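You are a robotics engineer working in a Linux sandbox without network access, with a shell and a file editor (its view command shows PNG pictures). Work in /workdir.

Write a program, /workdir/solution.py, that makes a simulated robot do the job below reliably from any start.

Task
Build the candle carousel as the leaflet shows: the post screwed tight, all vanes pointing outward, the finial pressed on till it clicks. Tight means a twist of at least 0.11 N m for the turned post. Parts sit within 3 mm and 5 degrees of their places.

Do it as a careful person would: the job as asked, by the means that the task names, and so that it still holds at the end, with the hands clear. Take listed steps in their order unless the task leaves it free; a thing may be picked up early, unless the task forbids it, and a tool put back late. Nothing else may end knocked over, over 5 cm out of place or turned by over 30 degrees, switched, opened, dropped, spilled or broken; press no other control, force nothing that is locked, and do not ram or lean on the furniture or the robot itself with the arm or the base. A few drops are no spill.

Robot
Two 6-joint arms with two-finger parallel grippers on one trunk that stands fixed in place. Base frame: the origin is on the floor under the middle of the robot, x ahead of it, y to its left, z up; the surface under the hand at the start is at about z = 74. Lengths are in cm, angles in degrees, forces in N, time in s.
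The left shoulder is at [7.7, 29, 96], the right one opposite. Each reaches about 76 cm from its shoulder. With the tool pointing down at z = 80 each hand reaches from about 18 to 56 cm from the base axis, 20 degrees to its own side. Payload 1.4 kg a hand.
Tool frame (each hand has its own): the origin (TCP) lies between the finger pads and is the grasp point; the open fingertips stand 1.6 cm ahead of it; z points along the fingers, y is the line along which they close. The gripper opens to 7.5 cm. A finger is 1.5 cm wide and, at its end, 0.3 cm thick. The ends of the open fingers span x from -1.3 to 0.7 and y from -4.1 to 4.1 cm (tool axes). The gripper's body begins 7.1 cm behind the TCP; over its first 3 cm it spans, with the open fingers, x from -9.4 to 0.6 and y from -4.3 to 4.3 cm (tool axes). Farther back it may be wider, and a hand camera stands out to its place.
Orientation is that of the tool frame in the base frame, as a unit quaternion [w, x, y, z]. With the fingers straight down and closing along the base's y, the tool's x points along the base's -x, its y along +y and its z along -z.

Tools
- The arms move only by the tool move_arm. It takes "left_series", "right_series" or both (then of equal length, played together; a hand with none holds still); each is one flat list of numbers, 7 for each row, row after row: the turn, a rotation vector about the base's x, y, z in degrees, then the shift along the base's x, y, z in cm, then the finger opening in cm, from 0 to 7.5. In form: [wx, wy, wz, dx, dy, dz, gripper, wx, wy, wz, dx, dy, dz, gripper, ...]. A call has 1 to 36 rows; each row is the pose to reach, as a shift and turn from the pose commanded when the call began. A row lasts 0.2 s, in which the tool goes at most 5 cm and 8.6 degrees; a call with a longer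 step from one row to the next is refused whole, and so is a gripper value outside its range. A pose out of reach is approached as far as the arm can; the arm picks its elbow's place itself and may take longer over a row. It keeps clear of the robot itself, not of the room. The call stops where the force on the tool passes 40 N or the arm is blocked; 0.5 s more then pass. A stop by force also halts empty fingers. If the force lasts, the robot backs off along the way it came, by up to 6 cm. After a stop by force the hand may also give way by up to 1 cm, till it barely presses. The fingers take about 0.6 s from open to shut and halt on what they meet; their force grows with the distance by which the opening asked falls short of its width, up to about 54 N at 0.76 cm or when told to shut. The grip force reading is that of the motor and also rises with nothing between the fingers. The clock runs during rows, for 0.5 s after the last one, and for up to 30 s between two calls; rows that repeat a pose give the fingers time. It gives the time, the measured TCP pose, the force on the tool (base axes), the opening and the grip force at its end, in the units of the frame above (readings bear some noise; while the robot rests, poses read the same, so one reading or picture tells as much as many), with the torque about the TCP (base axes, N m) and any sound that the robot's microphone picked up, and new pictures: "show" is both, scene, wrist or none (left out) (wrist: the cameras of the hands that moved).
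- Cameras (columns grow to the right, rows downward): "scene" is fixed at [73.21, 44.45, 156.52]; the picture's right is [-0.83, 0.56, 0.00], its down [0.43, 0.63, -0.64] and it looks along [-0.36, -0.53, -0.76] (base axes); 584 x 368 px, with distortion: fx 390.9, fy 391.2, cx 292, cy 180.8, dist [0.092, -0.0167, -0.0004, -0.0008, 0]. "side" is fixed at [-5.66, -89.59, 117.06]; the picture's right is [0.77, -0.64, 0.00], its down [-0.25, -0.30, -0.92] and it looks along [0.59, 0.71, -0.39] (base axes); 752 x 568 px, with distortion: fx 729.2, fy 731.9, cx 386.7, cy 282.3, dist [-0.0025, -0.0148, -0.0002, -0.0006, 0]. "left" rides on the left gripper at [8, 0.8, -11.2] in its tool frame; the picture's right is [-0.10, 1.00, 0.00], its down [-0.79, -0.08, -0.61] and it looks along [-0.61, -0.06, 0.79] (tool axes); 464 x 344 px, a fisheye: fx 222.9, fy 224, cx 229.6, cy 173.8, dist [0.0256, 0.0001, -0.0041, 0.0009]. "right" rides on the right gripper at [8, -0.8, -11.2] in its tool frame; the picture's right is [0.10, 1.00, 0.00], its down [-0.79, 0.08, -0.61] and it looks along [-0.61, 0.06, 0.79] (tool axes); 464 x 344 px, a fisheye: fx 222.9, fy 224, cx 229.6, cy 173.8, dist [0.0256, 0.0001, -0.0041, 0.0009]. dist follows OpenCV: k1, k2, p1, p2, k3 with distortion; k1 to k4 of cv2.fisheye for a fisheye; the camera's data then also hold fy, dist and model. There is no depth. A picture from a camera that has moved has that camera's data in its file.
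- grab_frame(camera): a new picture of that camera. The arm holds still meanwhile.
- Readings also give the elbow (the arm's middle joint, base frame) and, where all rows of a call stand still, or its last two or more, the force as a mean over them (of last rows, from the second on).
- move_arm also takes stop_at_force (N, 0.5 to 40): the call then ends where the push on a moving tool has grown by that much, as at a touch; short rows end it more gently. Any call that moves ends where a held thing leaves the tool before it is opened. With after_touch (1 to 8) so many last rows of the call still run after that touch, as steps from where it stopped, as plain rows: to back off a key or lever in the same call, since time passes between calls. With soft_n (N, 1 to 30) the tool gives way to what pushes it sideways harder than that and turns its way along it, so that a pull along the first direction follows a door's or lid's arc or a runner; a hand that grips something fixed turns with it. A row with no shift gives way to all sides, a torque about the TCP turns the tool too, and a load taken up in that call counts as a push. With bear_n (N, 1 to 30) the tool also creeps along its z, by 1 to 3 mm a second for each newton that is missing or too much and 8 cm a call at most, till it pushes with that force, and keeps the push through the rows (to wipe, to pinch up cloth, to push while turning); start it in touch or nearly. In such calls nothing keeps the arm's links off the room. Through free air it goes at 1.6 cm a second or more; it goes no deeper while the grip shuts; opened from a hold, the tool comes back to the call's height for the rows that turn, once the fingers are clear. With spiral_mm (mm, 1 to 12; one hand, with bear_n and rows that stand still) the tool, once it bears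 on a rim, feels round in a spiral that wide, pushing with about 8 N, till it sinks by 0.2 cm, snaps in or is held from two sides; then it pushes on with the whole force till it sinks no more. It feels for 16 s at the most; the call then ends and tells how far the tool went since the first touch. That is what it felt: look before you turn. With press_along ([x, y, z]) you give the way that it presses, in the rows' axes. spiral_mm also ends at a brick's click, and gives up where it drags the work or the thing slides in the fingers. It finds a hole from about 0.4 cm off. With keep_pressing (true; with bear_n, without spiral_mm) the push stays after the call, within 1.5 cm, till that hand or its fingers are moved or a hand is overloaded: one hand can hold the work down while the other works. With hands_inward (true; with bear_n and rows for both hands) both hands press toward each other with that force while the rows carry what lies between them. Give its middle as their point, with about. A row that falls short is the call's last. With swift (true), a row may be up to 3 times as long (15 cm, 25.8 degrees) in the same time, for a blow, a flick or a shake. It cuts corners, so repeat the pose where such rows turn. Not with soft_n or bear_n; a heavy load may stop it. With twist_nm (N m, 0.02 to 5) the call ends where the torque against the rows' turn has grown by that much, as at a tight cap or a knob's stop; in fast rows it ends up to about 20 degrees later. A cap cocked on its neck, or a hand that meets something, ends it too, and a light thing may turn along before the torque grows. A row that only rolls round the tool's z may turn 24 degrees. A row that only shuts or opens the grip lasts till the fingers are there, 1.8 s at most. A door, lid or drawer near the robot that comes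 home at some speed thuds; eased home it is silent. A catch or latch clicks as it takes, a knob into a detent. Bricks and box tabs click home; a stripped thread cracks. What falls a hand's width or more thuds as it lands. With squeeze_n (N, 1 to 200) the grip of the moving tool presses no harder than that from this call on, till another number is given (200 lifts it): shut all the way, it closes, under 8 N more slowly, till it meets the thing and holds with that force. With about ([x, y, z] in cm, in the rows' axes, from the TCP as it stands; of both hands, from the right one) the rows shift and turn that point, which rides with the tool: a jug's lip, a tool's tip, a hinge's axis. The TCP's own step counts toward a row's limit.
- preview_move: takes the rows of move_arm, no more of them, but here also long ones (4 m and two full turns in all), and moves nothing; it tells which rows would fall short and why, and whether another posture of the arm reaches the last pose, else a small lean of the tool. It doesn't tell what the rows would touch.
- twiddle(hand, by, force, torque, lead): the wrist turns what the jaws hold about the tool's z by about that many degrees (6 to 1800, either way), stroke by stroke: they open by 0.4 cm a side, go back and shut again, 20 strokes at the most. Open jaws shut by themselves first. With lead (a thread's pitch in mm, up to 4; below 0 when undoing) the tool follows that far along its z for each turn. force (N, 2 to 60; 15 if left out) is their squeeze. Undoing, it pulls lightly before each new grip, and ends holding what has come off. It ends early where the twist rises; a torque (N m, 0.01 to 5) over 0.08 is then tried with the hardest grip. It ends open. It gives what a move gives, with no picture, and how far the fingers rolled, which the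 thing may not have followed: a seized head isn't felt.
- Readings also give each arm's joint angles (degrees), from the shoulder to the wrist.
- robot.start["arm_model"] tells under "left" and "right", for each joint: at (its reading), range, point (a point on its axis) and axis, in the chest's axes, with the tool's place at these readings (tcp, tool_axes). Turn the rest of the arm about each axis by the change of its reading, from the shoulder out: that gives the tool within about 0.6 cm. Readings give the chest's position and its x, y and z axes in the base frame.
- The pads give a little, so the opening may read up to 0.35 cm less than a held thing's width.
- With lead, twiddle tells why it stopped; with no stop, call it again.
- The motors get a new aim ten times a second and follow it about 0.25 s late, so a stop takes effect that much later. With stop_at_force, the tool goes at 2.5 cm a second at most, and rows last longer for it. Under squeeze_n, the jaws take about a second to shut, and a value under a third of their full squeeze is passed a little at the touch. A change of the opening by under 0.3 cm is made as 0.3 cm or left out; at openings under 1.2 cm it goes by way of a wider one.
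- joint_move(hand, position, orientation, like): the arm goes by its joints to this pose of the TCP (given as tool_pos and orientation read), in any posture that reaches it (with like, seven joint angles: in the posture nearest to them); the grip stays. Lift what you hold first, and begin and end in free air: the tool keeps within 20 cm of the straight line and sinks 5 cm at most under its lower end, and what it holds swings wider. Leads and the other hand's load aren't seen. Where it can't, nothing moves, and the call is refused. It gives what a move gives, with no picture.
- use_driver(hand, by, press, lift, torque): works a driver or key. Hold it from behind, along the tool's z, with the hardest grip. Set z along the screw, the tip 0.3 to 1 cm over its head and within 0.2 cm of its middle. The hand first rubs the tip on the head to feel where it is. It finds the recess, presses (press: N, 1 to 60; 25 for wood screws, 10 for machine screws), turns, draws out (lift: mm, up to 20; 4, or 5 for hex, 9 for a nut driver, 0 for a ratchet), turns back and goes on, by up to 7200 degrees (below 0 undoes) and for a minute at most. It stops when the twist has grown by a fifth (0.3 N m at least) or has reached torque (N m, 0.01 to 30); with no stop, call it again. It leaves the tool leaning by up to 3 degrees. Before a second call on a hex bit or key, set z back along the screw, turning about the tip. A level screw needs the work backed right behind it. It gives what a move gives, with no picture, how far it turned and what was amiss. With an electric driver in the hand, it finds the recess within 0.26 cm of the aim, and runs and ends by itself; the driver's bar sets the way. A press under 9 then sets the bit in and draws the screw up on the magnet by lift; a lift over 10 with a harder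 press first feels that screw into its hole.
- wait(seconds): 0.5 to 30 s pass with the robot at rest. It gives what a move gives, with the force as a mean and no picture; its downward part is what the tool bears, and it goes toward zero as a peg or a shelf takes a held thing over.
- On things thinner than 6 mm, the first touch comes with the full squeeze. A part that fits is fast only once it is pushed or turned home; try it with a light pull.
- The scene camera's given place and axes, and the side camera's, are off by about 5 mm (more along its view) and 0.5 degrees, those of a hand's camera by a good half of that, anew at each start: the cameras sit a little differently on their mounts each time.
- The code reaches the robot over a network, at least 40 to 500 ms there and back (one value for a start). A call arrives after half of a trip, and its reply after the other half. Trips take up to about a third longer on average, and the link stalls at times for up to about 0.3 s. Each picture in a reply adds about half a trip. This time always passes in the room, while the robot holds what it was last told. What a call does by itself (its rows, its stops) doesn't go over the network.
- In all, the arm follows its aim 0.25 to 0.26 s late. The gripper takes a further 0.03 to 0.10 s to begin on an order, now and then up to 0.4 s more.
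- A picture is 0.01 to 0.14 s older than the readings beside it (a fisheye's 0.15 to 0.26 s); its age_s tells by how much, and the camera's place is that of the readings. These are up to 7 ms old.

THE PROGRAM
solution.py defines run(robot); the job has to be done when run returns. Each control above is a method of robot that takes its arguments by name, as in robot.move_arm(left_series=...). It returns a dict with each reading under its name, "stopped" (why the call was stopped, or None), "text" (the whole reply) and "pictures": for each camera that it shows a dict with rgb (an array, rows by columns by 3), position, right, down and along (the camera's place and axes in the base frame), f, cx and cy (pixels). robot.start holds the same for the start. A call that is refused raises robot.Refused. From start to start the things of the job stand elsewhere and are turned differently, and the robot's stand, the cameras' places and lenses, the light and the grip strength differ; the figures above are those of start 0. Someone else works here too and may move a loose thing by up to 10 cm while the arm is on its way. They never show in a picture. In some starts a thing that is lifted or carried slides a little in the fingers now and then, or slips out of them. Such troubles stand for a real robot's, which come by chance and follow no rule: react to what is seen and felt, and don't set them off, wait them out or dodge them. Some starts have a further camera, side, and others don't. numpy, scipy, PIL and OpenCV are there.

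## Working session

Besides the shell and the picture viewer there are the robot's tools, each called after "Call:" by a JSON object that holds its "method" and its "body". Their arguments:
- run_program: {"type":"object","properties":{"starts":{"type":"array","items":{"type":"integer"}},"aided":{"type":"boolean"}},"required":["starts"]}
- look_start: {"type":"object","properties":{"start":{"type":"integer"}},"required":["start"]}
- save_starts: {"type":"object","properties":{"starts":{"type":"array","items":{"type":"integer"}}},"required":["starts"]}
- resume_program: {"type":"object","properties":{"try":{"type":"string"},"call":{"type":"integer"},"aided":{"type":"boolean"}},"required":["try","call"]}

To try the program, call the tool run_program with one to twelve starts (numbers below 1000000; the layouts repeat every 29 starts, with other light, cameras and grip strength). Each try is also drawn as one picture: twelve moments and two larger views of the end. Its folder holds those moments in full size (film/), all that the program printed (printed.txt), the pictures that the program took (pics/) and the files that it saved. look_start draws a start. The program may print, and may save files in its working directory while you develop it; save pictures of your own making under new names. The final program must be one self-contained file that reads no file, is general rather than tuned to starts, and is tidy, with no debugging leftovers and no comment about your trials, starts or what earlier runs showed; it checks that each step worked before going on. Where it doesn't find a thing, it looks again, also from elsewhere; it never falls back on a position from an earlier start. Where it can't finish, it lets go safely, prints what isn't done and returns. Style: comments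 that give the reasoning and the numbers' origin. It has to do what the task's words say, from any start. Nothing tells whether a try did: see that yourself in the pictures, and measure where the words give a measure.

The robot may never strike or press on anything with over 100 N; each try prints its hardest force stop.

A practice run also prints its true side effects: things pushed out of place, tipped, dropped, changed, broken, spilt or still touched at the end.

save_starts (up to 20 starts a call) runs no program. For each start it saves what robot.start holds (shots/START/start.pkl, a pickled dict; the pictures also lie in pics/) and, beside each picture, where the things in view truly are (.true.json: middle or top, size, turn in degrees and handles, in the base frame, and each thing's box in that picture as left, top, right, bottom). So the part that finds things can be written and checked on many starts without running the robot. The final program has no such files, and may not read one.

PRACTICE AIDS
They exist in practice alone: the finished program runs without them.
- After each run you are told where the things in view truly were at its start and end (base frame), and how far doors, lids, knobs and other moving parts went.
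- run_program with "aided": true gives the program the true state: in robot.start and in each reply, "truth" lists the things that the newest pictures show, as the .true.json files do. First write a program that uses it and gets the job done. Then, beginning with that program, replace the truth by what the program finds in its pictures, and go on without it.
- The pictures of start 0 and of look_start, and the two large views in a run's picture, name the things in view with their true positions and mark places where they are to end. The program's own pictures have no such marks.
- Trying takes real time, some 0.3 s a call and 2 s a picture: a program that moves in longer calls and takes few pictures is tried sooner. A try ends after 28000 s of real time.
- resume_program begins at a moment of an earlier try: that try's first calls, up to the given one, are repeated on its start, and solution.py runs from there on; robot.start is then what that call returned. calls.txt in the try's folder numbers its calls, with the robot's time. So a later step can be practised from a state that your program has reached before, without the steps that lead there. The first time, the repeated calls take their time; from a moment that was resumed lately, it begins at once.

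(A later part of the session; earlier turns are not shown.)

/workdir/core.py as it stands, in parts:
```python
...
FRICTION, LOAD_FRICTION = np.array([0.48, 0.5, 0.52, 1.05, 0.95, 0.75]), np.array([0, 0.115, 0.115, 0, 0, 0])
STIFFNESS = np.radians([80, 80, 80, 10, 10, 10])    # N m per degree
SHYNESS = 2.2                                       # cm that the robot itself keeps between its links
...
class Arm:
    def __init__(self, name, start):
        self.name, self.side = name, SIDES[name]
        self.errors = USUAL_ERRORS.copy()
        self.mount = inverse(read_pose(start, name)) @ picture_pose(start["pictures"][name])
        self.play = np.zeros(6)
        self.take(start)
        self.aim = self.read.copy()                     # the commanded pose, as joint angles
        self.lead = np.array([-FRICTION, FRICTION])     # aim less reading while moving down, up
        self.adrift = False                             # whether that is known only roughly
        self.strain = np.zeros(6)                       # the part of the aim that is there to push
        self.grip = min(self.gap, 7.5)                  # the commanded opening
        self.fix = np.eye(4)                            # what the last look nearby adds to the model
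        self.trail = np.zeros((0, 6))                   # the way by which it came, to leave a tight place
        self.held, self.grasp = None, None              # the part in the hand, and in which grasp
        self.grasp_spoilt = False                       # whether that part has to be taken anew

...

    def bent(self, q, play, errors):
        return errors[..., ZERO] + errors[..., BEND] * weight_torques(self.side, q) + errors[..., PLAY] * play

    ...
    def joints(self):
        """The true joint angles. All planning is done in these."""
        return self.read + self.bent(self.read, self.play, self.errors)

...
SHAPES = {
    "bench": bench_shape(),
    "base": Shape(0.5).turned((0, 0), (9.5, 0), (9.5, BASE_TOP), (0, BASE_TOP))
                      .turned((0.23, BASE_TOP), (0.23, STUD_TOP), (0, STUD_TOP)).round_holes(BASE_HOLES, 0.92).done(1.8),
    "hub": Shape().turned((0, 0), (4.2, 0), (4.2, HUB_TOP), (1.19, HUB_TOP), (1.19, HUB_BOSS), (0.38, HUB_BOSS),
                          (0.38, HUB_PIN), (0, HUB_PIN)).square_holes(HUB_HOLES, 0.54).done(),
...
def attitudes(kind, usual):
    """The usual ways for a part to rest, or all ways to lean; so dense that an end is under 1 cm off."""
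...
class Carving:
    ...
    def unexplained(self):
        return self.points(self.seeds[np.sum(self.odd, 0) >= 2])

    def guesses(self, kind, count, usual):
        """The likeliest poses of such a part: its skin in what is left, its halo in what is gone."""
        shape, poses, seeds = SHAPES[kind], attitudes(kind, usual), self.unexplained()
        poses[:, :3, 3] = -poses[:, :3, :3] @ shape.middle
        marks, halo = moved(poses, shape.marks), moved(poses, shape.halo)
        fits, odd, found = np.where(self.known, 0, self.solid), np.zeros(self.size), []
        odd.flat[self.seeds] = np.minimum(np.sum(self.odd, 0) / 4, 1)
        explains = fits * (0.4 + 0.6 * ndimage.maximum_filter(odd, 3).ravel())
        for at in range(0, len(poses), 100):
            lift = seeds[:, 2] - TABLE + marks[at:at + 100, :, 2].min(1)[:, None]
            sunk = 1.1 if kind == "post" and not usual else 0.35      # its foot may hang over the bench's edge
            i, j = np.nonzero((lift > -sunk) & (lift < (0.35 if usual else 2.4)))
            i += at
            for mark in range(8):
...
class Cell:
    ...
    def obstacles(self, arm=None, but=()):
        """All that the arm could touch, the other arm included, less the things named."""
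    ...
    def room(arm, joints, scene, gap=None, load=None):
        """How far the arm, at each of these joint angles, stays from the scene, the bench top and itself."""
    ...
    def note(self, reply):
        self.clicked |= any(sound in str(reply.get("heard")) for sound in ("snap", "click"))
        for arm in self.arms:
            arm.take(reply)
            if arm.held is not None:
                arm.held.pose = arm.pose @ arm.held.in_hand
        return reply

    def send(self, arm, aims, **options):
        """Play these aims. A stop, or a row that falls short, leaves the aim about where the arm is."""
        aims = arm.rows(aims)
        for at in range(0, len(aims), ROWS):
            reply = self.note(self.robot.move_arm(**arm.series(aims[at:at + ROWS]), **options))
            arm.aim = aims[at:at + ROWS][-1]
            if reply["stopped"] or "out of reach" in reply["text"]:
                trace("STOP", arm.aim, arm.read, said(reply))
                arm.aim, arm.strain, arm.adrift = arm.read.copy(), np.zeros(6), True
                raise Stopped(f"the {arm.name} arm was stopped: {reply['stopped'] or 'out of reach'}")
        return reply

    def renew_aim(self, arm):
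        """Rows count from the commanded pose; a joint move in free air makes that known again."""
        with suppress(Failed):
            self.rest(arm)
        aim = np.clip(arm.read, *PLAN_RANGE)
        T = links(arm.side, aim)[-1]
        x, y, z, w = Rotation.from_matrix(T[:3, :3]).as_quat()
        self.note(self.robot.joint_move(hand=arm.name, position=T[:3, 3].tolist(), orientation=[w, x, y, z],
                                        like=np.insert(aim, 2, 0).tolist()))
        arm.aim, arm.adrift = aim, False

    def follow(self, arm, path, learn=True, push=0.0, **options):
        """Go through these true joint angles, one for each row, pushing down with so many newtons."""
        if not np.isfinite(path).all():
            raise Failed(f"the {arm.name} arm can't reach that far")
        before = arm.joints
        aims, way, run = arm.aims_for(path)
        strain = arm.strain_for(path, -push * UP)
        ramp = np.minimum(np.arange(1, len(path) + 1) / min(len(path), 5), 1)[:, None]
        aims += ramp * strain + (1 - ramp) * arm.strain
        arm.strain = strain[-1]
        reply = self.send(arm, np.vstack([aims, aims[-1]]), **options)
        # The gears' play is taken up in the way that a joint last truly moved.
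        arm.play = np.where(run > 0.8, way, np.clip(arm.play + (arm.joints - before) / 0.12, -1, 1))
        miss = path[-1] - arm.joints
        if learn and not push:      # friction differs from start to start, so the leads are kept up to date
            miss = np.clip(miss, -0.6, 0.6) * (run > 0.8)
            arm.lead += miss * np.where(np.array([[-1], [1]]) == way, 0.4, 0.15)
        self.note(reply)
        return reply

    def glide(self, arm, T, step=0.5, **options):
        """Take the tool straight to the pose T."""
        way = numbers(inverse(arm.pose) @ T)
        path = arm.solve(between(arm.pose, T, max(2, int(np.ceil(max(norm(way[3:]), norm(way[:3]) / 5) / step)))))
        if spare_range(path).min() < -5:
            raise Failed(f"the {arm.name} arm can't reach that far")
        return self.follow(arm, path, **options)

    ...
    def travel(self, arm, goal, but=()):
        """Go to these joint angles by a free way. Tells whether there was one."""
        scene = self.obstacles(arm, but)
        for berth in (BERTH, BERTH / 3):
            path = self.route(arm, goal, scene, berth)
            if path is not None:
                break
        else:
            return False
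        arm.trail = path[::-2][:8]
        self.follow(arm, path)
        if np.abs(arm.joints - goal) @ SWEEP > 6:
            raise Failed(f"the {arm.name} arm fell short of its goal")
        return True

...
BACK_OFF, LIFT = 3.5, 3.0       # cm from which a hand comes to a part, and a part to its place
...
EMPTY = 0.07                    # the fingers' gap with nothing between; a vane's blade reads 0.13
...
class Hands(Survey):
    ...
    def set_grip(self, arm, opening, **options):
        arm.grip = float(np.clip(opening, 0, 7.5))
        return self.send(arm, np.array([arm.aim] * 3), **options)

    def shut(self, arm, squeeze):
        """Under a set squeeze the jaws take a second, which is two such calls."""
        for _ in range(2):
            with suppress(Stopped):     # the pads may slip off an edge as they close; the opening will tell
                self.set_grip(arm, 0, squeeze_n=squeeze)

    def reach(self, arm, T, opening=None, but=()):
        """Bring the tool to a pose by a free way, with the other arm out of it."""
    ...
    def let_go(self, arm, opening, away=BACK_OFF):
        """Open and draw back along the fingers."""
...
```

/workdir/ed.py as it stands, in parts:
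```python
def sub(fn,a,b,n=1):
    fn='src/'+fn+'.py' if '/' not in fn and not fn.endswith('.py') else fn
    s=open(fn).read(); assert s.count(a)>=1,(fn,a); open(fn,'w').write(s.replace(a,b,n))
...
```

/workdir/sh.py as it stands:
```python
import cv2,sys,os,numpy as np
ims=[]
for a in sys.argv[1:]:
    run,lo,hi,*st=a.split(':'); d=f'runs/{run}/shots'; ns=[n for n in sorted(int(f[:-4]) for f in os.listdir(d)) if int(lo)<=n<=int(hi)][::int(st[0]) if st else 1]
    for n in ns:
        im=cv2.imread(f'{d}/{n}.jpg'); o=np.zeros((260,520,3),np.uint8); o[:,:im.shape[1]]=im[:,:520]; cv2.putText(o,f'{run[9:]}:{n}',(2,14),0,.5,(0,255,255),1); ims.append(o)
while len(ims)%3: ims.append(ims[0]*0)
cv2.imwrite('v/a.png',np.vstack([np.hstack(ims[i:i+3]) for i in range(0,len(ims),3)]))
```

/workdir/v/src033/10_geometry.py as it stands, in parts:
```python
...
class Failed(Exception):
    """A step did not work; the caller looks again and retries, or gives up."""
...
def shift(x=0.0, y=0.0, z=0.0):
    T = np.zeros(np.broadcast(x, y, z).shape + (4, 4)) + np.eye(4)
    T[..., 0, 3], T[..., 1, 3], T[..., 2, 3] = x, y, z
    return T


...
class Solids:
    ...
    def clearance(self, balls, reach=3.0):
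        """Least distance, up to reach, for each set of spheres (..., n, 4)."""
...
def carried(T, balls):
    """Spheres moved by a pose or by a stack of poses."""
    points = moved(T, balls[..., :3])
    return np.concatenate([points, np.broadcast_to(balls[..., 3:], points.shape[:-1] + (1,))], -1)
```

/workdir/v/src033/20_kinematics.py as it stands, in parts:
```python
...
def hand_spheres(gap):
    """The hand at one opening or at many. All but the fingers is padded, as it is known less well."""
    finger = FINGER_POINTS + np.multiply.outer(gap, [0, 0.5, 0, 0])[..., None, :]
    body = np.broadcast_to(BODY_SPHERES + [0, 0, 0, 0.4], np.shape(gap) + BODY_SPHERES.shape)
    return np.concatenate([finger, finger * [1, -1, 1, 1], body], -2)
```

```bash
cd /workdir && cat t72.py; OMP_NUM_THREADS=1 python t72.py 033 socket 2 3 4 5 8 10 12 14 15 17 20 2>&1 | cut -c1-170 | awk 'NR<=150'
```

```text
import re,glob,sys,collections
for f in sorted(glob.glob(f'runs/{sys.argv[1]}_start*/trace.txt')):
    s=f.split('start')[1].split('/')[0]; L=open(f).read().split('\n'); n=None
    for i,l in enumerate(L):
        m=re.search(r'\] pick (\w+) (\w+) (\d+)',l)
        if m: kind=m[1]; who=m[2][0]+m[3]
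        if '] watch' in l: n=0; last=None; out=[]; w=l
        if n is None: continue
        if '] off' in l:
            o=re.search(r'off \[(.*?)\]',l)[1].split()
            if last=='off' and n%2==0: out.append(f"{p[0]},{p[1]}>{o[0]},{o[1]},{o[2]}".replace('0.','.'))
            if last=='off': n+=1
            last='off'; p=o
        if '] trim' in l: last='trim'
        if '] sink' in l or 'FAILURE' in l:
            if kind==sys.argv[2] and s in sys.argv[3:]: print(s,w.split()[0],who,' | '.join(out[:4]),'!' if 'FAIL' in l else '')
            n=None
10 [274 l6 -.,-.01>.09,.02,1.11 | .03,.02>-.03,.06,.61 
10 [334 l8 -.05,-.02>.01,-.08,1.05 | -.04,-.01>-.16,-.09,1.07 | -.05,.02>.45,-.07,1.22 | .05,.01>.69,-.45,1.39 !
10 [467 l8 .02,.01>.3,.02,.69 | .02,.08>.34,-.03,.77 | .07,.02>.22,.05,1.08 | -.03,.08>.33,-.06,.84 !
10 [598 l8 -.03,.05>.11,-.03,.58 
10 [654 r0 .08,-.>.16,.13,.92 
10 [703 r5 -.02,.1>-.09,.15,1.06 | .01,-.04>-.12,.01,1.2 | -.07,.01>-.06,.06,1.04 | .02,.03>-.07,.02,1.14 !
10 [842 r0 -.65,.66>-.56,.71,3.55 | -.35,.8>-.31,.81,3.56 | -.22,.69>-.19,.69,3.74 !
10 [969 r0 1.35,-.02>1.34,-.04,3.39 | 1.41,-.27>1.41,-.32,3.38 | 1.48,-.42>1.52,-.45,3.37 !
12 [247 l6 .07,.09>.05,-.05,1.04 | .02,-.01>.08,.05,1.07 | -.01,-.02>.,.09,1.08 | .06,.06>.08,.01,1.07 !
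12 [360 l6 .04,-.01>.04,.04,1.06 | -.03,.04>-.01,.04,1.01 | -.37,-.29>.02,.01,1.04 | -.02,.04>.13,.04,1.12 !
12 [513 l0 -.,.01>-.12,-.02,1.21 | -.16,-.01>-.05,-.79,1.35 | .07,.02>-.14,-.13,1.22 | -.02,-.01>-.04,-.61,1.19 !
12 [625 l0 -.05,-.03>.1,-.24,1.37 | .01,.>.14,.03,1.3 | -.08,.03>-.16,.04,1.36 | -.13,.02>-.13,-.01,1.34 !
12 [756 l6 -.05,.04>.16,.18,1.25 | -.06,.03>.53,.32,1.19 | -.17,-.02>.63,.04,1.23 | -.05,-.07>.36,-.02,1.25 !
12 [889 l6 -.04,-.>.29,.32,1.29 | -.07,-.01>.05,.34,1.21 | .,.01>.44,.16,1.31 | -.06,-.05>.22,.09,1.22 !
12 [1031 l12 .18,-.11>.26,-.06,1.39 | -.12,-.05>.57,.11,1.3 | .08,-.07>.64,.01,1.28 | -.02,.08>3.7,-1.78,1.34 !
12 [1162 l6 .07,-.25>.19,.44,1.27 | .15,-.01>.05,.59,1.26 | .,-.02>.22,.14,1.25 | .02,.2>.02,.07,1.25 !
14 [272 l6 -.02,.02>-.03,.05,.46 
14 [378 l1 .03,-.02>.01,.08,.25 
14 [488 r0 -.01,-.1>.01,-.03,1.13 | -.01,.03>.21,.42,1.21 | -.1,.11>-.05,.2,1.2 | -.07,.07>-.11,.07,1.25 !
14 [604 r0 .33,.56>-.06,-.09,1.4 | .2,.18>.33,.56,1.85 | .13,.11>-.01,-.11,1.42 !
15 [287 l3 -.02,-.03>.19,-.23,1.24 | -.02,-.08>-.03,-.06,.99 | -.04,-.01>-.07,-.13,1.01 | -.04,.09>-.05,-.02,.5 
15 [369 r8 -.04,-.01>.69,-.35,1.25 | -.11,.05>.63,-.53,1.24 | -.06,-.01>.07,-.08,1.05 | -.06,-.07>.53,-.4,1.25 !
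15 [482 r8 -.01,-.06>-.,.09,.57 
15 [513 r0 -.01,.>.02,-.01,.48 
15 [595 r3 -.02,.01>-.06,.1,1.01 | -.01,.01>-.09,.12,1.09 | .04,.01>-.1,.19,.64 
17 [275 l3 .,-.07>.04,-.06,.97 | -.05,.06>-.02,.06,.34 
17 [324 l8 .01,.04>.17,-.13,.75 
17 [355 l1 -.06,.07>-.01,-.01,.63 
17 [419 r8 -.06,-.04>.03,-.64,1.31 | .07,.04>.12,-.44,1.29 | .04,.04>-.03,.01,.56 
2 [304 l0 -.,.01>-.01,.03,.28 
2 [352 l3 .01,.07>-.02,.02,.42 
2 [384 l0 -.01,-.04>-.07,.03,1.19 | .15,.11>-.18,.07,1.2 | .02,-.01>-.12,-.11,.66 
2 [467 l3 .03,.05>-.03,.07,.65 
20 [258 l8 .04,.>-.06,.12,1.07 | -.1,-.04>-.06,-.02,1.06 | -.02,-.02>.,.08,.72 
20 [331 l8 .01,.>-.02,-.07,1.1 | -.07,-.01>.03,-.03,1.1 | .01,.05>.06,.02,1.05 | .05,.05>-.06,.12,.49 
20 [409 r0 -.02,-.04>.07,-.05,.68 
20 [589 l2 -.1,-.05>-.31,-.13,1.26 | .06,.03>.21,.12,.19 
3 [289 l0 -.02,-.07>.23,-.05,1.19 | -.03,-.01>-.01,.08,.72 
3 [340 l10 -.01,-.>-.11,.01,.6 
3 [375 l0 -.08,.15>.1,-.02,1.02 | -.16,-.15>-.14,-.07,1.19 | .,-.17>.15,-.11,1.04 !
3 [493 l0 -.,-.02>.08,-.19,1.12 | -.11,-.01>.1,-.07,1. | .07,.02>.11,-.11,1.11 | .06,-.03>.04,-.1,1.13 !
3 [625 l8 -.01,.>-.04,.21,1.1 | .02,-.>-.,.06,.66 
3 [684 l0 -.08,.31>-.05,.3,1.11 | -.06,-.04>.04,.06,.31 
4 [345 l0 .03,.06>.04,.01,.6 
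4 [381 l10 -.01,-.01>.03,-.01,.96 | .01,.02>.2,-.09,1.12 | -.11,-.28>.04,.13,.76 
4 [465 l0 -.03,-.03>.07,.1,.47 
4 [497 l8 .18,-.03>.32,-.54,1.3 | .01,-.08>-.06,.12,.56 
5 [496 l1 -.63,1.62>-.24,.07,1.74 | -.4,1.12>-.36,.45,1.36 | -.45,1.06>-.15,.88,1.31 !
5 [615 l1 .23,-.44>-.56,-.46,1.86 | -.,-.1>-.08,.11,1.4 | -.07,-.04>-.47,.5,1.22 | -.1,-.03>-.47,.5,1.22 !
5 [750 r6 -.07,-.>.03,.,.54 
5 [1032 l1 -.02,.02>.05,.04,1. | .04,-.04>.11,.02,1.05 | .09,.04>.41,-.2,1.26 | .17,-.22>.52,-.22,1.24 !
5 [1147 l1 .01,-.04>.06,.12,.63 
5 [1201 l1 -.01,.23>-.05,-.28,1.17 | .17,.11>.11,-.01,.83 
8 [278 l0 -.01,.01>-.02,.08,.76 
8 [323 l0 .08,.26>-.02,.06,.7 
8 [370 l10 .05,-.01>.,-.07,.66 
8 [401 l0 .01,.07>.04,.05,.49 
```

```bash
cd /workdir && grep -n "" runs/033_start3/trace.txt | sed -n '/^[0-9]*:\[13[0-9][0-9] /,$p' | cut -c1-200 | grep -v "^[0-9]*: " | head -70; ls runs/033_start3/shots | sort -n | tail -12 | tr '\n' ' '
```

```text
707:[1301 2063s] trim 3.6279321220533234
708:[1303 2065s] look finial 0.74 [-0.03  0.01 -0.01] hub 0.77 [-0.01 -0.02  0.01] post 0.75 [ 0.01 -0.06 -0.03] base 0.85 [-0.02 -0.02 -0.  ] vane 0.81 [0.01 0.   0.01] vane 0.66 [ 0.02 -0.07 -0.06] 
709:[1303 2065s] off [-0.19  0.06  0.88] [-0.2   0.6   0.03] grip [-0.05  0.15 -0.05  0.    0.    0.  ]
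710:[1306 2068s] trim 3.7118650780375573
711:[1308 2070s] look finial 0.74 [0.03 0.01 0.07] hub 0.74 [0.01 0.   0.03] post 0.73 [-0.01  0.03 -0.05] base 0.87 [ 0.01 -0.01 -0.  ] vane 0.78 [-0.03 -0.01  0.03] vane 0.77 [-0.03  0.07  0.11] van
712:[1308 2070s] off [0.12 0.12 1.35] [-0.26 -0.44 -0.1 ] grip [-0.04  0.08 -0.05  0.    0.   -0.  ]
713:[1311 2073s] trim 8.298940670771948
714:[1313 2075s] look finial 0.72 [-0.03  0.05  0.01] hub 0.75 [-0.    0.04  0.01] post 0.71 [ 0.05 -0.08  0.04] base 0.86 [ 0. -0. -0.] vane 0.79 [-0.    0.05 -0.04] vane 0.77 [-0.01  0.05 -0.  ] van
715:[1313 2075s] off [ 0.01 -0.43  2.4 ] [-0.89 -1.24 -1.61] grip [-0.05  0.12 -0.04  0.    0.   -0.  ]
716:[1316 2080s] look finial 0.73 [ 0.06 -0.05 -0.01] hub 0.76 [ 0.02  0.   -0.04] post 0.65 [-0.01  0.04  0.1 ] base 0.84 [-0.    0.04  0.  ] vane 0.82 [ 0.04 -0.03  0.03] vane 0.62 [ 0.06 -0.11 -0.0
717:[1316 2080s] off [-0.28  0.22  0.89] [ 0.42 -1.34 -0.14] grip [-0.05  0.08 -0.05  0.    0.   -0.  ]
718:[1319 2084s] look finial 0.74 [ 0.01  0.11 -0.06] hub 0.74 [-0.    0.04  0.01] post 0.69 [ 0.01  0.02 -0.04] base 0.83 [0.01 0.02 0.  ] vane 0.78 [-0.02  0.06 -0.06] vane 0.78 [-0.04  0.21  0.06] 
719:[1319 2084s] off [-0.36  0.12  2.12] [-0.13  0.85  1.32] grip [-0.69  0.04 -0.62 -0.04 -0.    0.07]
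720:[1323 2088s] trim 3.6938557028857844
721:[1325 2089s] look finial 0.75 [ 0.01 -0.04  0.05] hub 0.73 [ 0.02 -0.06 -0.01] post 0.7 [-0.02 -0.02 -0.09] base 0.84 [-0.02 -0.02 -0.  ] vane 0.83 [ 0.01 -0.08  0.04] vane 0.71 [ 0.06 -0.23 -0.09
722:[1325 2089s] off [-0.02  0.21  1.25] [-0.34 -0.97  0.17] grip [ 0.01  0.08  0.02  0.   -0.   -0.  ]
723:[1328 2091s] trim 9.259206579465307
724:[1330 2093s] look finial 0.75 [-0.07  0.02 -0.01] hub 0.77 [ 0.    0.03 -0.  ] post 0.71 [ 0.05 -0.    0.01] base 0.83 [ 0.04  0.01 -0.  ] vane 0.8 [-0.02 -0.    0.01] vane 0.69 [-0.01  0.02  0.01
725:[1330 2093s] off [-0.08 -0.46  1.25] [-1.01 -0.76 -1.96] grip [ 0.02  0.15 -0.01  0.   -0.   -0.  ]
726:[1333 2095s] trim 3.2064279344285573
727:[1335 2097s] look finial 0.72 [ 0.12 -0.07  0.  ] hub 0.72 [0.01 0.01 0.01] post 0.66 [-0.02  0.01  0.  ] base 0.83 [ 0.    0.01 -0.  ] vane 0.82 [0.02 0.02 0.  ] vane 0.65 [ 0.   -0.01 -0.  ] van
728:[1335 2097s] off [0.02 0.04 1.24] [-0.45 -1.17 -0.43] grip [ 0.    0.02  0.02  0.   -0.   -0.  ]
729:[1338 2101s] look finial 0.72 [-0.04  0.   -0.04] hub 0.73 [-0.    0.03 -0.01] post 0.67 [ 0.03 -0.    0.05] base 0.84 [ 0.01  0.02 -0.  ] vane 0.74 [-0.01  0.06  0.  ] vane 0.64 [-0.    0.06  0. 
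730:[1338 2101s] off [-0.06  0.3   0.93] [ 0.55 -0.6   0.5 ] grip [-0.01  0.12  0.    0.    0.   -0.  ]
731:[1341 2104s] look finial 0.71 [-0.04  0.05  0.02] hub 0.73 [-0.04  0.03  0.03] post 0.65 [ 0.06 -0.11  0.03] base 0.79 [-0.02 -0.01  0.  ] vane 0.78 [-0.03  0.04 -0.04] vane 0.8 [-0.06  0.15  0.08
732:[1341 2104s] off [-0.23 -0.45  2.35] [-0.78  0.53 -1.53] grip [ 0.22  0.15  0.02  0.    0.   -0.02]
733:[1344 2107s] trim 0.44796141183867494
734:[1346 2108s] look finial 0.75 [ 0.06 -0.02  0.06] hub 0.72 [ 0.04 -0.04 -0.01] post 0.67 [-0.06  0.12 -0.07] base 0.86 [ 0.03 -0.01 -0.  ] vane 0.72 [ 0.02 -0.01  0.02] vane 0.65 [ 0.03 -0.07  0.0
735:[1346 2108s] off [0.04 0.01 1.23] [-0.33 -0.64  0.08] grip [-0.01  0.04  0.03  0.   -0.   -0.  ]
736:[1349 2113s] look finial 0.74 [-0.07  0.03  0.01] hub 0.76 [-0.03  0.03 -0.02] post 0.66 [-0.01  0.02  0.07] base 0.85 [-0.01  0.03  0.  ] vane 0.83 [-0.03 -0.05 -0.02] vane 0.6 [ 0.02 -0.13 -0.13
737:[1349 2113s] off [0.08 0.21 0.82] [ 0.6  -0.93  0.01] grip [-0.01  0.11  0.01  0.    0.    0.  ]
738:[1352 2117s] look finial 0.72 [-0.03  0.04 -0.1 ] hub 0.73 [0.01 0.01 0.02] post 0.64 [ 0.17 -0.27  0.02] base 0.85 [-0.01 -0.02  0.  ] vane 0.76 [ 0.01  0.09 -0.01] vane 0.75 [-0.04  0.18  0.09] 
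739:[1352 2117s] off [-0.14 -0.42  2.24] [-0.58 -0.18 -0.79] grip [-0.08  0.03 -0.01  0.01  0.   -0.01]
740:[1356 2121s] trim 3.7297383685590546
741:[1358 2122s] look finial 0.74 [0.04 0.01 0.06] hub 0.74 [ 0.01 -0.01 -0.02] post 0.65 [-0.12  0.17 -0.04] base 0.84 [ 0.02 -0.    0.  ] vane 0.75 [ 0.02 -0.   -0.  ] vane 0.61 [-0.01 -0.   -0.  ] 
742:[1358 2122s] off [0.02 0.18 1.26] [-0.79 -0.42  0.18] grip [ 0.01  0.05  0.01 -0.   -0.   -0.  ]
743:[1360 2124s] trim 0.8204672045061034
744:[1362 2125s] look finial 0.73 [-0.03  0.04 -0.03] hub 0.75 [-0.03  0.    0.  ] post 0.64 [-0.04  0.03 -0.02] base 0.8 [-0.03  0.   -0.  ] vane 0.8 [-0.02 -0.   -0.01] vane 0.71 [-0.04  0.04  0.01]
745:[1362 2125s] off [0.04 0.06 1.22] [-0.51 -0.55 -0.52] grip [ 0.02 -0.02  0.01 -0.   -0.   -0.  ]
746:[1365 2130s] look finial 0.78 [ 0.06 -0.08  0.01] hub 0.75 [ 0.04  0.   -0.03] post 0.64 [ 0.11 -0.1   0.03] base 0.82 [-0.01  0.03 -0.  ] vane 0.77 [ 0.02 -0.02 -0.  ] vane 0.62 [ 0.1  -0.18 -0.1
747:[1365 2130s] off [0.13 0.25 0.9 ] [ 0.65 -1.24 -0.34] grip [-0.01  0.16  0.    0.01  0.   -0.  ]
748:[1368 2133s] look finial 0.72 [-0.04  0.08 -0.04] hub 0.73 [-0.03  0.04  0.02] post 0.64 [ 0.06 -0.01  0.01] base 0.85 [0.02 0.02 0.  ] vane 0.75 [-0.03  0.07 -0.03] vane 0.76 [-0.05  0.2   0.08] 
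749:[1368 2133s] off [-0.01  0.1   2.2 ] [ 0.22 -0.27  0.44] grip [-0.06 -0.47  0.3  -0.01 -0.    0.02]
750:[1372 2137s] trim 0.91789044026606
751:[1374 2138s] look finial 0.73 [-0.   -0.    0.04] hub 0.76 [ 0.04 -0.06 -0.01] post 0.67 [-0.02  0.01 -0.02] base 0.86 [ 0.01 -0.01 -0.  ] vane 0.75 [ 0.03 -0.08  0.04] vane 0.65 [ 0.08 -0.19 -0.0
752:[1374 2138s] off [0.02 0.06 1.19] [-0.07 -0.82 -1.41] grip [ 0.01  0.23  0.01  0.01 -0.    0.  ]
753:[1377 2140s] trim 1.9089230067516876
754:[1379 2142s] look finial 0.67 [0.02 0.02 0.01] hub 0.73 [-0.01 -0.02  0.  ] post 0.6 [ 0.    0.03 -0.  ] base 0.85 [-0.03  0.02 -0.  ] vane 0.74 [0. 0. 0.] vane 0.63 [-0.   -0.04 -0.02] vane 0.73 
755:[1379 2142s] off [ 0.12 -0.01  1.5 ] [-0.98 -1.74 -1.14] grip [ 0.01  0.07 -0.02  0.01 -0.   -0.  ]
756:[1382 2145s] trim 3.1617072177803607
757:[1384 2146s] look finial 0.57 [ 0.02  0.04 -0.06] hub 0.79 [-0.01  0.   -0.01] post 0.64 [0.14 0.12 0.01] base 0.8 [ 0.03  0.03 -0.  ] vane 0.73 [ 0.02  0.05 -0.03] vane 0.64 [-0.01  0.04  0.  ] v
758:[1384 2146s] off [-0.08  0.03  0.68] [-0.89 -0.6  -1.15] grip [-0.01  0.19  0.02  0.   -0.    0.  ]
759:[1387 2151s] trim 1.5743749615333869
760:[1389 2155s] guessed finial 0.47 332 338
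761:[1389 2155s] look finial 0.46 [ 0.31  0.15 -0.06] hub 0.66 [ 0.05 -0.02 -0.04] post 0.62 [ 0.07  0.1  -0.03] base 0.71 [ 0.08  0.06 -0.  ] vane 0.72 [ 0.06 -0.07 -0.05] vane 0.65 [ 0.07  0.   -0.0
762:[1389 2155s] off [0.29 0.   1.22] [-0.16  0.56 -3.6 ] grip [ 1.36  0.82  0.61 -0.12 -0.   -0.8 ]
763:[1392 2173s] guessed finial 0.03 82 100
764:[1392 2174s] look finial 0.18 [ 0.44 -0.16  0.27] hub 0.22 [ 0.03 -0.03 -0.14] post 0.1 [-0.28  0.72  0.02] base 0.43 [ 0.1   0.41 -0.  ] vane 0.16 [ 0.36 -0.29  0.2 ] vane 0.07 [-0.19 -0.01 -0.17
765:[1392 2174s] FAILURE Lost('the finial is not where it was') expect < measure < enter < fit < step < work
766:[1401 2227s] guessed vane 0.13 408 483
767:[1401 2233s] guessed vane 0.23 496 519
768:[1401 2233s] inspect [('base', (0.57)), ('hub', (0.57)), ('taper', (0.36)), ('taper', (0.67)), ('taper', (0.75)), ('taper', (0.52)), ('socket', (0.55)), ('socket', (0.56)), ('vane', (0.51)), ('van
769:[1409 2278s] found 0 [] missing ['vane'] [[47.0, -2.0, 75.0], [47.0, -2.0, 75.0], [44.0, -11.0, 75.0]]
770:[1409 2284s] found 0 [] missing ['vane'] [[44.0, -1.0, 77.0], [44.0, 0.0, 78.0], [47.0, -1.0, 75.0]]
771:[1409 2289s] found 0 [] missing ['vane'] [[44.0, 0.0, 77.0], [44.0, -1.0, 77.0], [45.0, -3.0, 75.0]]
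772:[1425 2350s] found 0 [] missing ['vane'] [[43.0, -4.0, 77.0], [44.0, -1.0, 78.0], [46.0, -4.0, 78.0]]
773:[1425 2364s] found 0 [] missing ['vane'] [[43.0, 0.0, 78.0], [46.0, -4.0, 78.0], [46.0, -4.0, 78.0]]
774:[1425 2378s] found 0 [] missing ['vane'] [[46.0, -4.0, 78.0], [46.0, -4.0, 79.0], [44.0, -1.0, 78.0]]
775:[1431 2411s] found 0 [] missing ['vane'] [[46.0, -2.0, 75.0], [46.0, -2.0, 75.0], [44.0, -3.0, 76.0]]
776:[1431 2415s] found 0 [] missing ['vane'] [[46.0, -2.0, 75.0], [44.0, -4.0, 76.0], [39.0, -12.0, 75.0]]
1346.jpg 1349.jpg 1352.jpg 1358.jpg 1362.jpg 1365.jpg 1368.jpg 1374.jpg 1379.jpg 1384.jpg 1389.jpg 1392.jpg 
```

```bash
cd /workdir && grep -E "pick finial|\] (watch|off|trim|put)" runs/033_start3/trace.txt | awk -F'[[ ]' '$2>=1235 && $2<=1345' | cut -c1-150; python sh.py 033_start3:1280:1368:2
```

```text
[1236 1980s] watch [ 7.08 10.49 18.69]
[1238 1981s] off [ 0.   -0.09  2.29] [-0.51  0.76 -1.46] grip [ 0.1  -0.31 -0.12  0.21  0.    0.23]
[1241 1984s] trim 0.7963770033920681
[1243 1985s] off [ 0.   -0.03  1.77] [ 0.11 -0.    0.02] grip [ 0. -0. -0.  0.  0.  0.]
[1246 1991s] off [ 0.01 -0.06  0.54] [-1.08  0.03  2.22] grip [-0.14 -0.22 -0.02  0.    0.    0.  ]
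[1253 2006s] pick finial right 9 0 [ 60.3 -32.1  75.1] 41
[1265 2018s] put finial [ 40.4 -49.3  75.4] 101
[1273 2027s] pick finial right 12 0 [ 39.7 -51.8  75.1] 32
[1290 2053s] watch [-5.35 11.57  3.21]
[1292 2055s] off [-0.22 -0.19  2.33] [-0.16 -1.04 -0.16] grip [-0.71 -0.59  0.78 -0.04 -0.    0.23]
[1296 2058s] trim 0.8375515372829767
[1298 2060s] off [-0.06 -0.07  1.24] [-0.67 -0.01 -0.09] grip [-0.06  0.09 -0.05  0.    0.   -0.  ]
[1301 2063s] trim 3.6279321220533234
[1303 2065s] off [-0.19  0.06  0.88] [-0.2   0.6   0.03] grip [-0.05  0.15 -0.05  0.    0.    0.  ]
[1306 2068s] trim 3.7118650780375573
[1308 2070s] off [0.12 0.12 1.35] [-0.26 -0.44 -0.1 ] grip [-0.04  0.08 -0.05  0.    0.   -0.  ]
[1311 2073s] trim 8.298940670771948
[1313 2075s] off [ 0.01 -0.43  2.4 ] [-0.89 -1.24 -1.61] grip [-0.05  0.12 -0.04  0.    0.   -0.  ]
[1316 2080s] off [-0.28  0.22  0.89] [ 0.42 -1.34 -0.14] grip [-0.05  0.08 -0.05  0.    0.   -0.  ]
[1319 2084s] off [-0.36  0.12  2.12] [-0.13  0.85  1.32] grip [-0.69  0.04 -0.62 -0.04 -0.    0.07]
[1323 2088s] trim 3.6938557028857844
[1325 2089s] off [-0.02  0.21  1.25] [-0.34 -0.97  0.17] grip [ 0.01  0.08  0.02  0.   -0.   -0.  ]
[1328 2091s] trim 9.259206579465307
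[1330 2093s] off [-0.08 -0.46  1.25] [-1.01 -0.76 -1.96] grip [ 0.02  0.15 -0.01  0.   -0.   -0.  ]
[1333 2095s] trim 3.2064279344285573
[1335 2097s] off [0.02 0.04 1.24] [-0.45 -1.17 -0.43] grip [ 0.    0.02  0.02  0.   -0.   -0.  ]
[1338 2101s] off [-0.06  0.3   0.93] [ 0.55 -0.6   0.5 ] grip [-0.01  0.12  0.    0.    0.   -0.  ]
[1341 2104s] off [-0.23 -0.45  2.35] [-0.78  0.53 -1.53] grip [ 0.22  0.15  0.02  0.    0.   -0.02]
[1344 2107s] trim 0.44796141183867494
```

View /workdir/v/a.png

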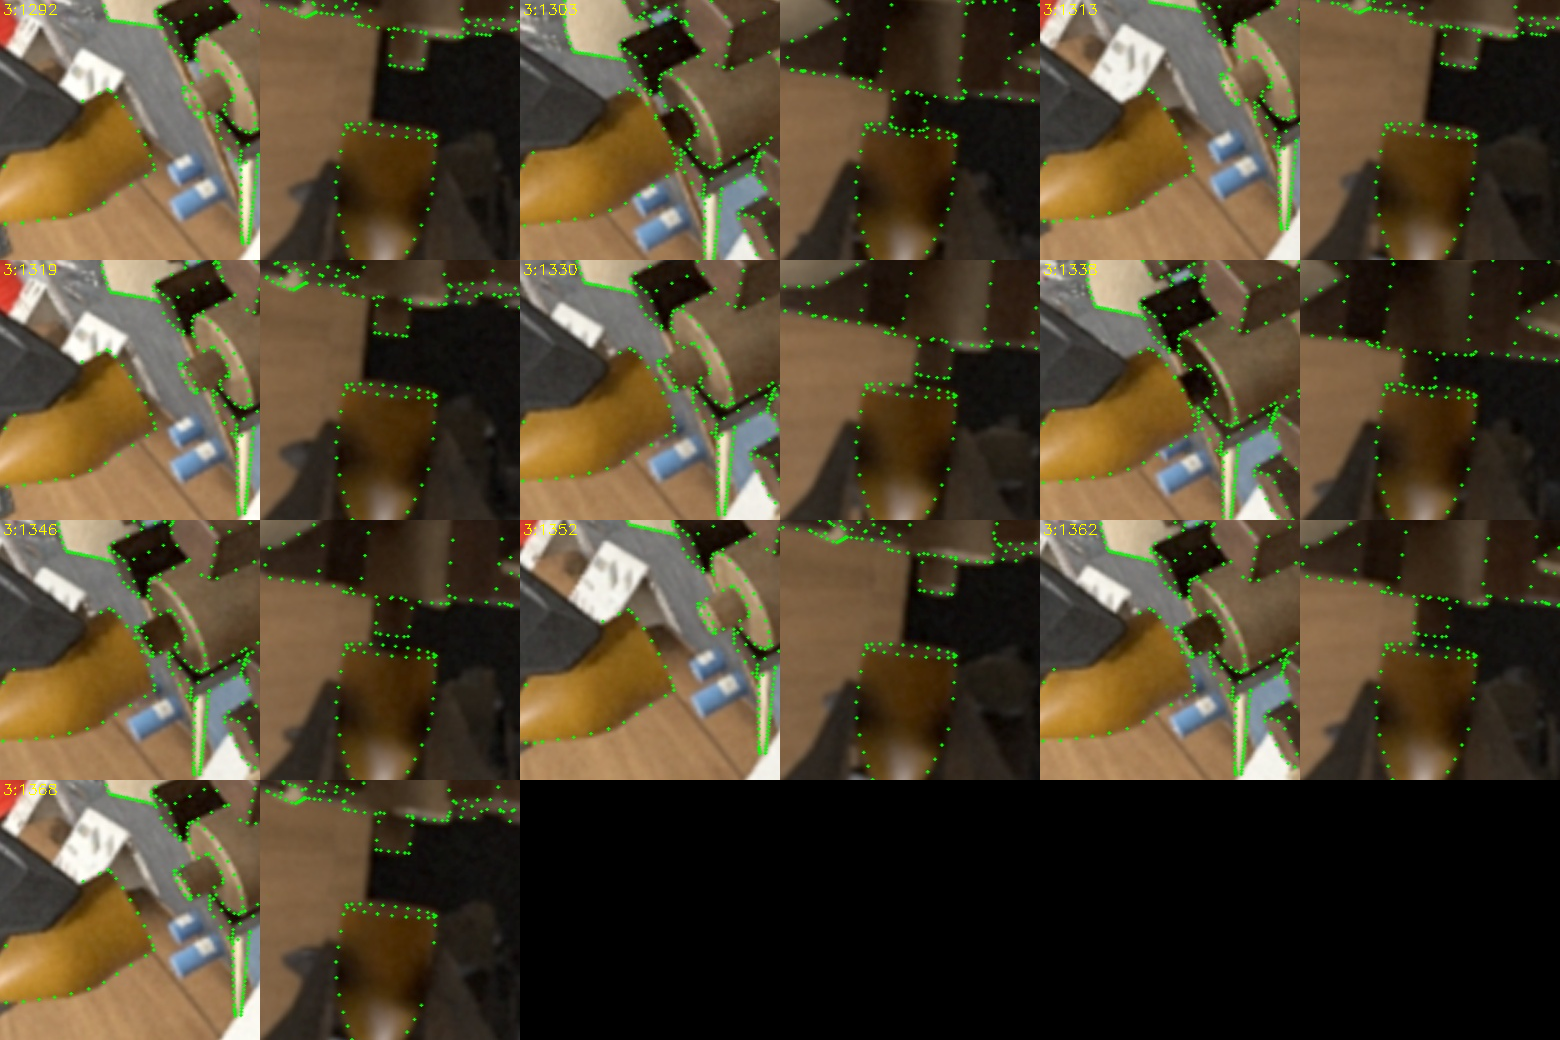

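```bash
cd /workdir
cat > /tmp/e.py <<'E'
import sys; sys.path.insert(0,'/workdir')
from ed import *
sub('60_cell', '''        """Play these aims. A stop, or a row that falls short, leaves the aim about where the arm is."""''',
'''        """Play these aims. A row that falls short leaves the aim about where the arm is; a stop does
        so for both arms."""''')
sub('60_cell', '''                arm.aim, arm.strain, arm.adrift = arm.read.copy(), np.zeros(6), True
''', '''                for each in self.arms if reply["stopped"] else [arm]:
                    each.lose_aim()
''')
sub('60_cell', '''            arm.lead += miss * np.where(np.array([[-1], [1]]) == way, 0.4, 0.15)
''', '''            arm.lead += miss * np.where(WAYS == way, 0.25, 0.1)
            arm.lead = WAYS * np.clip(WAYS * arm.lead, 0, 2.2 * FRICTION)
''')
sub('60_cell', '''            raise Failed(f"the {arm.name} arm fell short of its goal")''', '''            arm.adrift = True
            raise Failed(f"the {arm.name} arm fell short of its goal")''')
sub('30_arm', '''        self.lead = np.array([-FRICTION, FRICTION])     # aim less reading while moving down, up
        self.adrift = False                             # whether that is known only roughly
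''', '''        self.adrift = False                             # whether that is known only roughly
        self.lead = WAYS * FRICTION                     # aim less reading while moving either way
''')
sub('30_arm', '''STIFFNESS =''', '''WAYS = np.array([[-1], [1]])                        # the two ways that a joint turns
STIFFNESS =''')
sub('30_arm', '''    def bent(self, q, play, errors):''', '''    def lose_aim(self):
        self.aim, self.strain, self.adrift = self.read.copy(), np.zeros(6), True

    def bent(self, q, play, errors):''')
sub('80_hands', '''        arm.grip = float(np.clip(opening, 0, 7.5))
        return self.send(arm, np.array([arm.aim] * 3), **options)

    def shut(self, arm, squeeze):
        """Under a set squeeze the jaws take a second, which is two such calls."""
        for _ in range(2):
            with suppress(Stopped):     # the pads may slip off an edge as they close; the opening will tell
                self.set_grip(arm, 0, squeeze_n=squeeze)
''', '''        arm.grip = float(np.clip(opening, 0, 7.5))
        for _ in range(2):
            with suppress(Stopped):     # as when the pads slip off an edge; the opening will tell
                return self.send(arm, np.array([arm.aim] * 3), **options)

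    def shut(self, arm, squeeze):
        """Under a set squeeze the jaws take a second, which is two such calls."""
        for _ in range(2):
            self.set_grip(arm, 0, squeeze_n=squeeze)
''')
sub('90_job', '''            if arm.held is not None:
                with suppress(Failed):
                    self.glide(arm, shift(z=LIFT) @ arm.pose, 0.3)
            elif arm.grip == 0 or arm.gap > EMPTY and self.room(arm, arm.joints[None], self.obstacles(arm))[0] < 0.8:
                self.let_go(arm, arm.gap + 1.2 * (arm.grip == 0))
''', '''            with suppress(Failed):
                if arm.held is not None:
                    self.glide(arm, shift(z=LIFT) @ arm.pose, 0.3)
                elif arm.grip == 0 or self.obstacles(arm).clearance(carried(arm.pose, hand_spheres(arm.gap))) < 0.8:
                    self.let_go(arm, arm.gap + 1.2 * (arm.grip == 0))
''')
sub('55_search', '''        shape, poses, seeds = SHAPES[kind], attitudes(kind, usual), self.unexplained()
''', '''        shape, poses, seeds = SHAPES[kind], attitudes(kind, usual), self.unexplained()
        if not len(poses) or not len(seeds):
            return []
''')
E
python /tmp/e.py && ./build.sh full; grep -n "def clearance" -A22 src/10_geometry.py; cat src/75_grasps.py; grep -n "hand_spheres" -A22 src/20_kinematics.py | head -60
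```

```text
147:    def clearance(self, balls, reach=3.0):
148-        """Least distance, up to reach, for each set of spheres (..., n, 4)."""
149-        flat = balls.reshape(-1, 4)
150-        out = np.full(len(flat), float(reach))
151-        for at in range(0, len(flat), 4000):
152-            part = flat[at:at + 4000]
153-            to_ball = cdist(part[:, :3], self.balls[:, :3]) - self.balls[:, 3]
154-            i, j = np.nonzero(to_ball < part[:, 3:] + reach)
155-            planes = self.planes[j]
156-            to_faces = ((planes[..., :3] @ part[i, :3, None])[..., 0] - planes[..., 3]).max(1)
157-            np.minimum.at(out, at + i, np.maximum(to_faces, to_ball[i, j]) - part[i, 3])
158-        return out.reshape(balls.shape[:-1]).min(-1)
159-
160-    def hide(self, points, eye):
161-        """Which points have a solid between them and the eye."""
162-        to_ball, to_point = self.balls[:, :3] - eye, points - eye
163-        along = unit(to_point) @ to_ball.T
164-        i, j = np.nonzero(((to_ball ** 2).sum(1) - np.maximum(along, 0) ** 2 < self.balls[:, 3] ** 2)
165-                          & (along - self.balls[:, 3] < norm(to_point)[:, None]))
166-        planes = self.planes[j]
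167-        a = (planes[..., :3] @ points[i, :, None])[..., 0] - planes[..., 3] + 0.03
168-        b = (self.planes[..., :3] @ eye - self.planes[..., 3] + 0.03)[j]
169-        cut = a / np.where(a == b, 1e-9, a - b)


# ---------------------------------------------------------------------------------------------
# Ways to hold each part: tool poses in the part's frame.
# ---------------------------------------------------------------------------------------------

FINGERTIP = FINGER[0][0]
ROUND = turn(Z, np.arange(0, 360, 15))


class Grasps:
    """For each grasp: the tool's pose, the width between the pads, how much wider the fingers open
    for it, what speaks against it, and whether the part can be fitted in it or only moved."""

    def __init__(self, rows, squeeze, turns=ROUND):
        self.poses, self.width, self.slack, self.cost, self.fits = (np.array(column) for column in zip(*rows))
        self.squeeze, self.turns = squeeze, turns
        self.opening = self.width + self.slack

    def opening_for(self, which, slew):
        """Askew, the part is wider, and the fingers' own width of some 2 cm adds to that."""
        slew, blade = np.radians(abs(slew)), self.width[which] < 0.3
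        return np.minimum((self.opening[which] + 2.4 * blade * (slew > 0)) / np.cos(slew) + 2 * np.tan(slew), 7.5)


def slewed(tools, degrees):
    """Tool poses turned about the pads: so that they close level, and then about the upright."""
    if not degrees:
        return tools
    pads, closing = shift(*np.moveaxis((tools @ shift(z=1))[..., :3, 3], -1, 0)), tools[..., :3, 1]
    level = unit(np.cross(UP, closing)) * (90 - angle(closing, UP))[..., None]
    level = motion(np.c_[level.reshape(-1, 3), 0 * level.reshape(-1, 3)]).reshape(tools.shape)
    return pads @ turn(Z, degrees) @ level @ inverse(pads) @ tools


def pinch(point, closing, approach, past):
    """The tool's pose with its fingertips so far past a point."""
    return frame(np.cross(closing, approach), approach, np.array(point, float)) @ shift(z=past - FINGERTIP)


def on_axis(pitch, past, height=0.0, floor=None):
    """A grasp of something round, leaning from its axis; with a floor, just above that."""
    T = pinch(height * UP, np.eye(3)[Y], turn(Y, pitch)[:3, :3] @ -UP, past)
    if floor is None:
        return T
    tips = moved(T, FINGER_POINTS[:, :3])
    return shift(z=floor - tips[np.abs(tips[:, 0]) < 4.2, 2].min()) @ T


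def vane_grasps():
    """Its block is held by either pair of sides. Lying, it offers only the pair across the blade's
    root, where the fingertips must stop at the blade. To move it, its ends or its blade will do."""
    rows, shape = [], SHAPES["vane"]
    face = box((0,), np.linspace(-0.55, 0.55, 8), np.linspace(0.05, 1.67, 12))
    blade = Solids.around(shape.clouds[2])
    wheel = Solids.join([SHAPES["hub"].solids] + [shape.solids.at(T) for T in HUB_HOLES[1:]]).at(inverse(HUB_HOLES[0]))

    def fits(T, opening):       # whether it could go in as the last one, between five others
        return wheel.clearance(carried(T @ shift(z=[0, -1, -2]), hand_spheres(opening))).min() > 0.1

    for sign in (1, -1):
        closing = sign * np.eye(3)
        for pitch in range(-45, 46, 15):
            T = pinch((-0.1, 0, 1.05), closing[Y], turn(Y, pitch)[:3, :3] @ -UP, 0.45)
            if blade.clearance(carried(T, hand_spheres(1.2))) > 0:
                rows.append((T, 1.18, 1.2, 0.002 * abs(pitch), fits(T, 2.4)))
        for lean in range(10, 81, 10):
            tries = []
            for across, past in zip(*grid(np.arange(-0.6, 0.7, 0.1), np.arange(-0.9, 0.5, 0.05))):
                T = pinch((0, 0, 0.83), closing[X], turn(X, lean)[:3, :3] @ -UP, past) @ shift(x=across)
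                x, _, z = moved(inverse(T), face).T
                covered = (z < FINGERTIP) & (x < FINGER_FRONT) & (x > -0.7 - 0.85 * (FINGERTIP - z))
                if hand_solids(2.0).clearance(carried(inverse(T), spheres(BLADE_ROOT))) > 0.1:
                    tries.append((covered.mean(), T))
            covered, T = max(tries, key=lambda pair: pair[0])
            rows.append((T, 1.38, 1.1, 1.5 - 3 * covered, fits(T, 2.5)))
        for lean in range(0, 360, 15):
            T = pinch((0, 0, 0.15), closing[Z], turn(Z, lean)[:3, :3] @ np.eye(3)[Y], 0.25)
            rows.append((T, 3.15, 1.6, 0.6, False))
        for lean in range(0, 360, 20):
            T = BLADE @ pinch((5.2, 0, 0), closing[Z], turn(Z, lean)[:3, :3] @ np.eye(3)[Y], 0.3)
            if np.cos(np.radians(lean + 90)) < 0.8:
                rows.append((T, 0.2, 1.4, 1.2, False))
    return Grasps(rows, 30, np.eye(4)[None])


BLADE_ROOT = moved(BLADE, box((1.05, 1.2), np.linspace(-0.75, 0.75, 9), (-0.1, 0.1)))
PITCHES = (0, 12, -12, 24, -24, 34, -34, 43, -43, 50, -50, 56, -56)
STEEP = tuple(sign * pitch for pitch in range(30, 151, 10) for sign in (1, -1))
FLAT = tuple(sign * pitch for pitch in (40, 46, 52, 128, 134, 140) for sign in (1, -1))     # to reach far
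GRASPS = {
    "base": Grasps([(on_axis(p, 0.5, floor=BASE_TOP + 0.15), 0.46, 1.8, abs(p) / 60, True) for p in PITCHES], 200),
    "hub": Grasps([(on_axis(p, 0.9, floor=HUB_TOP + 0.25), 2.38, 1.8, abs(p) / 90, True) for p in PITCHES], 35),
    "socket": Grasps([(on_axis(p, 0.9, floor=1.55), 1.78, 1.6, abs(p) / 90, True) for p in PITCHES]
                     + [(on_axis(p, 0.5, 2.5), 1.78, 1.6, 1.5, abs(p) < 75) for p in STEEP if 55 < abs(p) < 95]
                     + [(on_axis(p, 0.25, 2.85), 1.8, 1.6, 1.8, False) for p in (49, -49, 52, -52, 55, -55)], 35),
    "taper": Grasps([(on_axis(p, 1.3, 4.4), 1.36, 1.6, abs(p) / 90, True) for p in PITCHES]
                    + [(on_axis(p, 0.3, 4.0), 1.36, 1.6, 1.5, abs(p) < 75) for p in STEEP], 25),
    # The post is screwed on from above, with the palm just clear of its pin.
    "post": Grasps([(on_axis(0, FINGERTIP, 11.5), 2.6, 1.6, 0, True)]
                   + [(on_axis(p, 0.8, h), 2.62, 1.8, abs(h - 7) / 8, False) for p in STEEP for h in (6, 8, 10)]
                   + [(on_axis(p, 0.6, 0.8), 4.18, 1.6, 1.6, False) for p in FLAT]
                   + [(on_axis(p, 0.3, 12.8), 2.1, 1.6, 1.6, False) for p in FLAT], 200),
    "finial": Grasps([(on_axis(p, 0.6, 1.2), 2.24, 1.6, abs(p) / 90, abs(p) < 85) for p in (0, 15, -15) + STEEP], 200),
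    "vane": vane_grasps(),
}
# The hub is spun by the pin on its top, lightly, so that the pads slip before the carousel lifts.
PIN_GRASPS = Grasps([(on_axis(p, 0.5, floor=HUB_BOSS + 0.33), 0.76, 2.0, abs(p) / 90, False) for p in PITCHES], 10)
124:def hand_spheres(gap):
125-    """The hand at one opening or at many. All but the fingers is padded, as it is known less well."""
126-    finger = FINGER_POINTS + np.multiply.outer(gap, [0, 0.5, 0, 0])[..., None, :]
127-    body = np.broadcast_to(BODY_SPHERES + [0, 0, 0, 0.4], np.shape(gap) + BODY_SPHERES.shape)
128-    return np.concatenate([finger, finger * [1, -1, 1, 1], body], -2)
```

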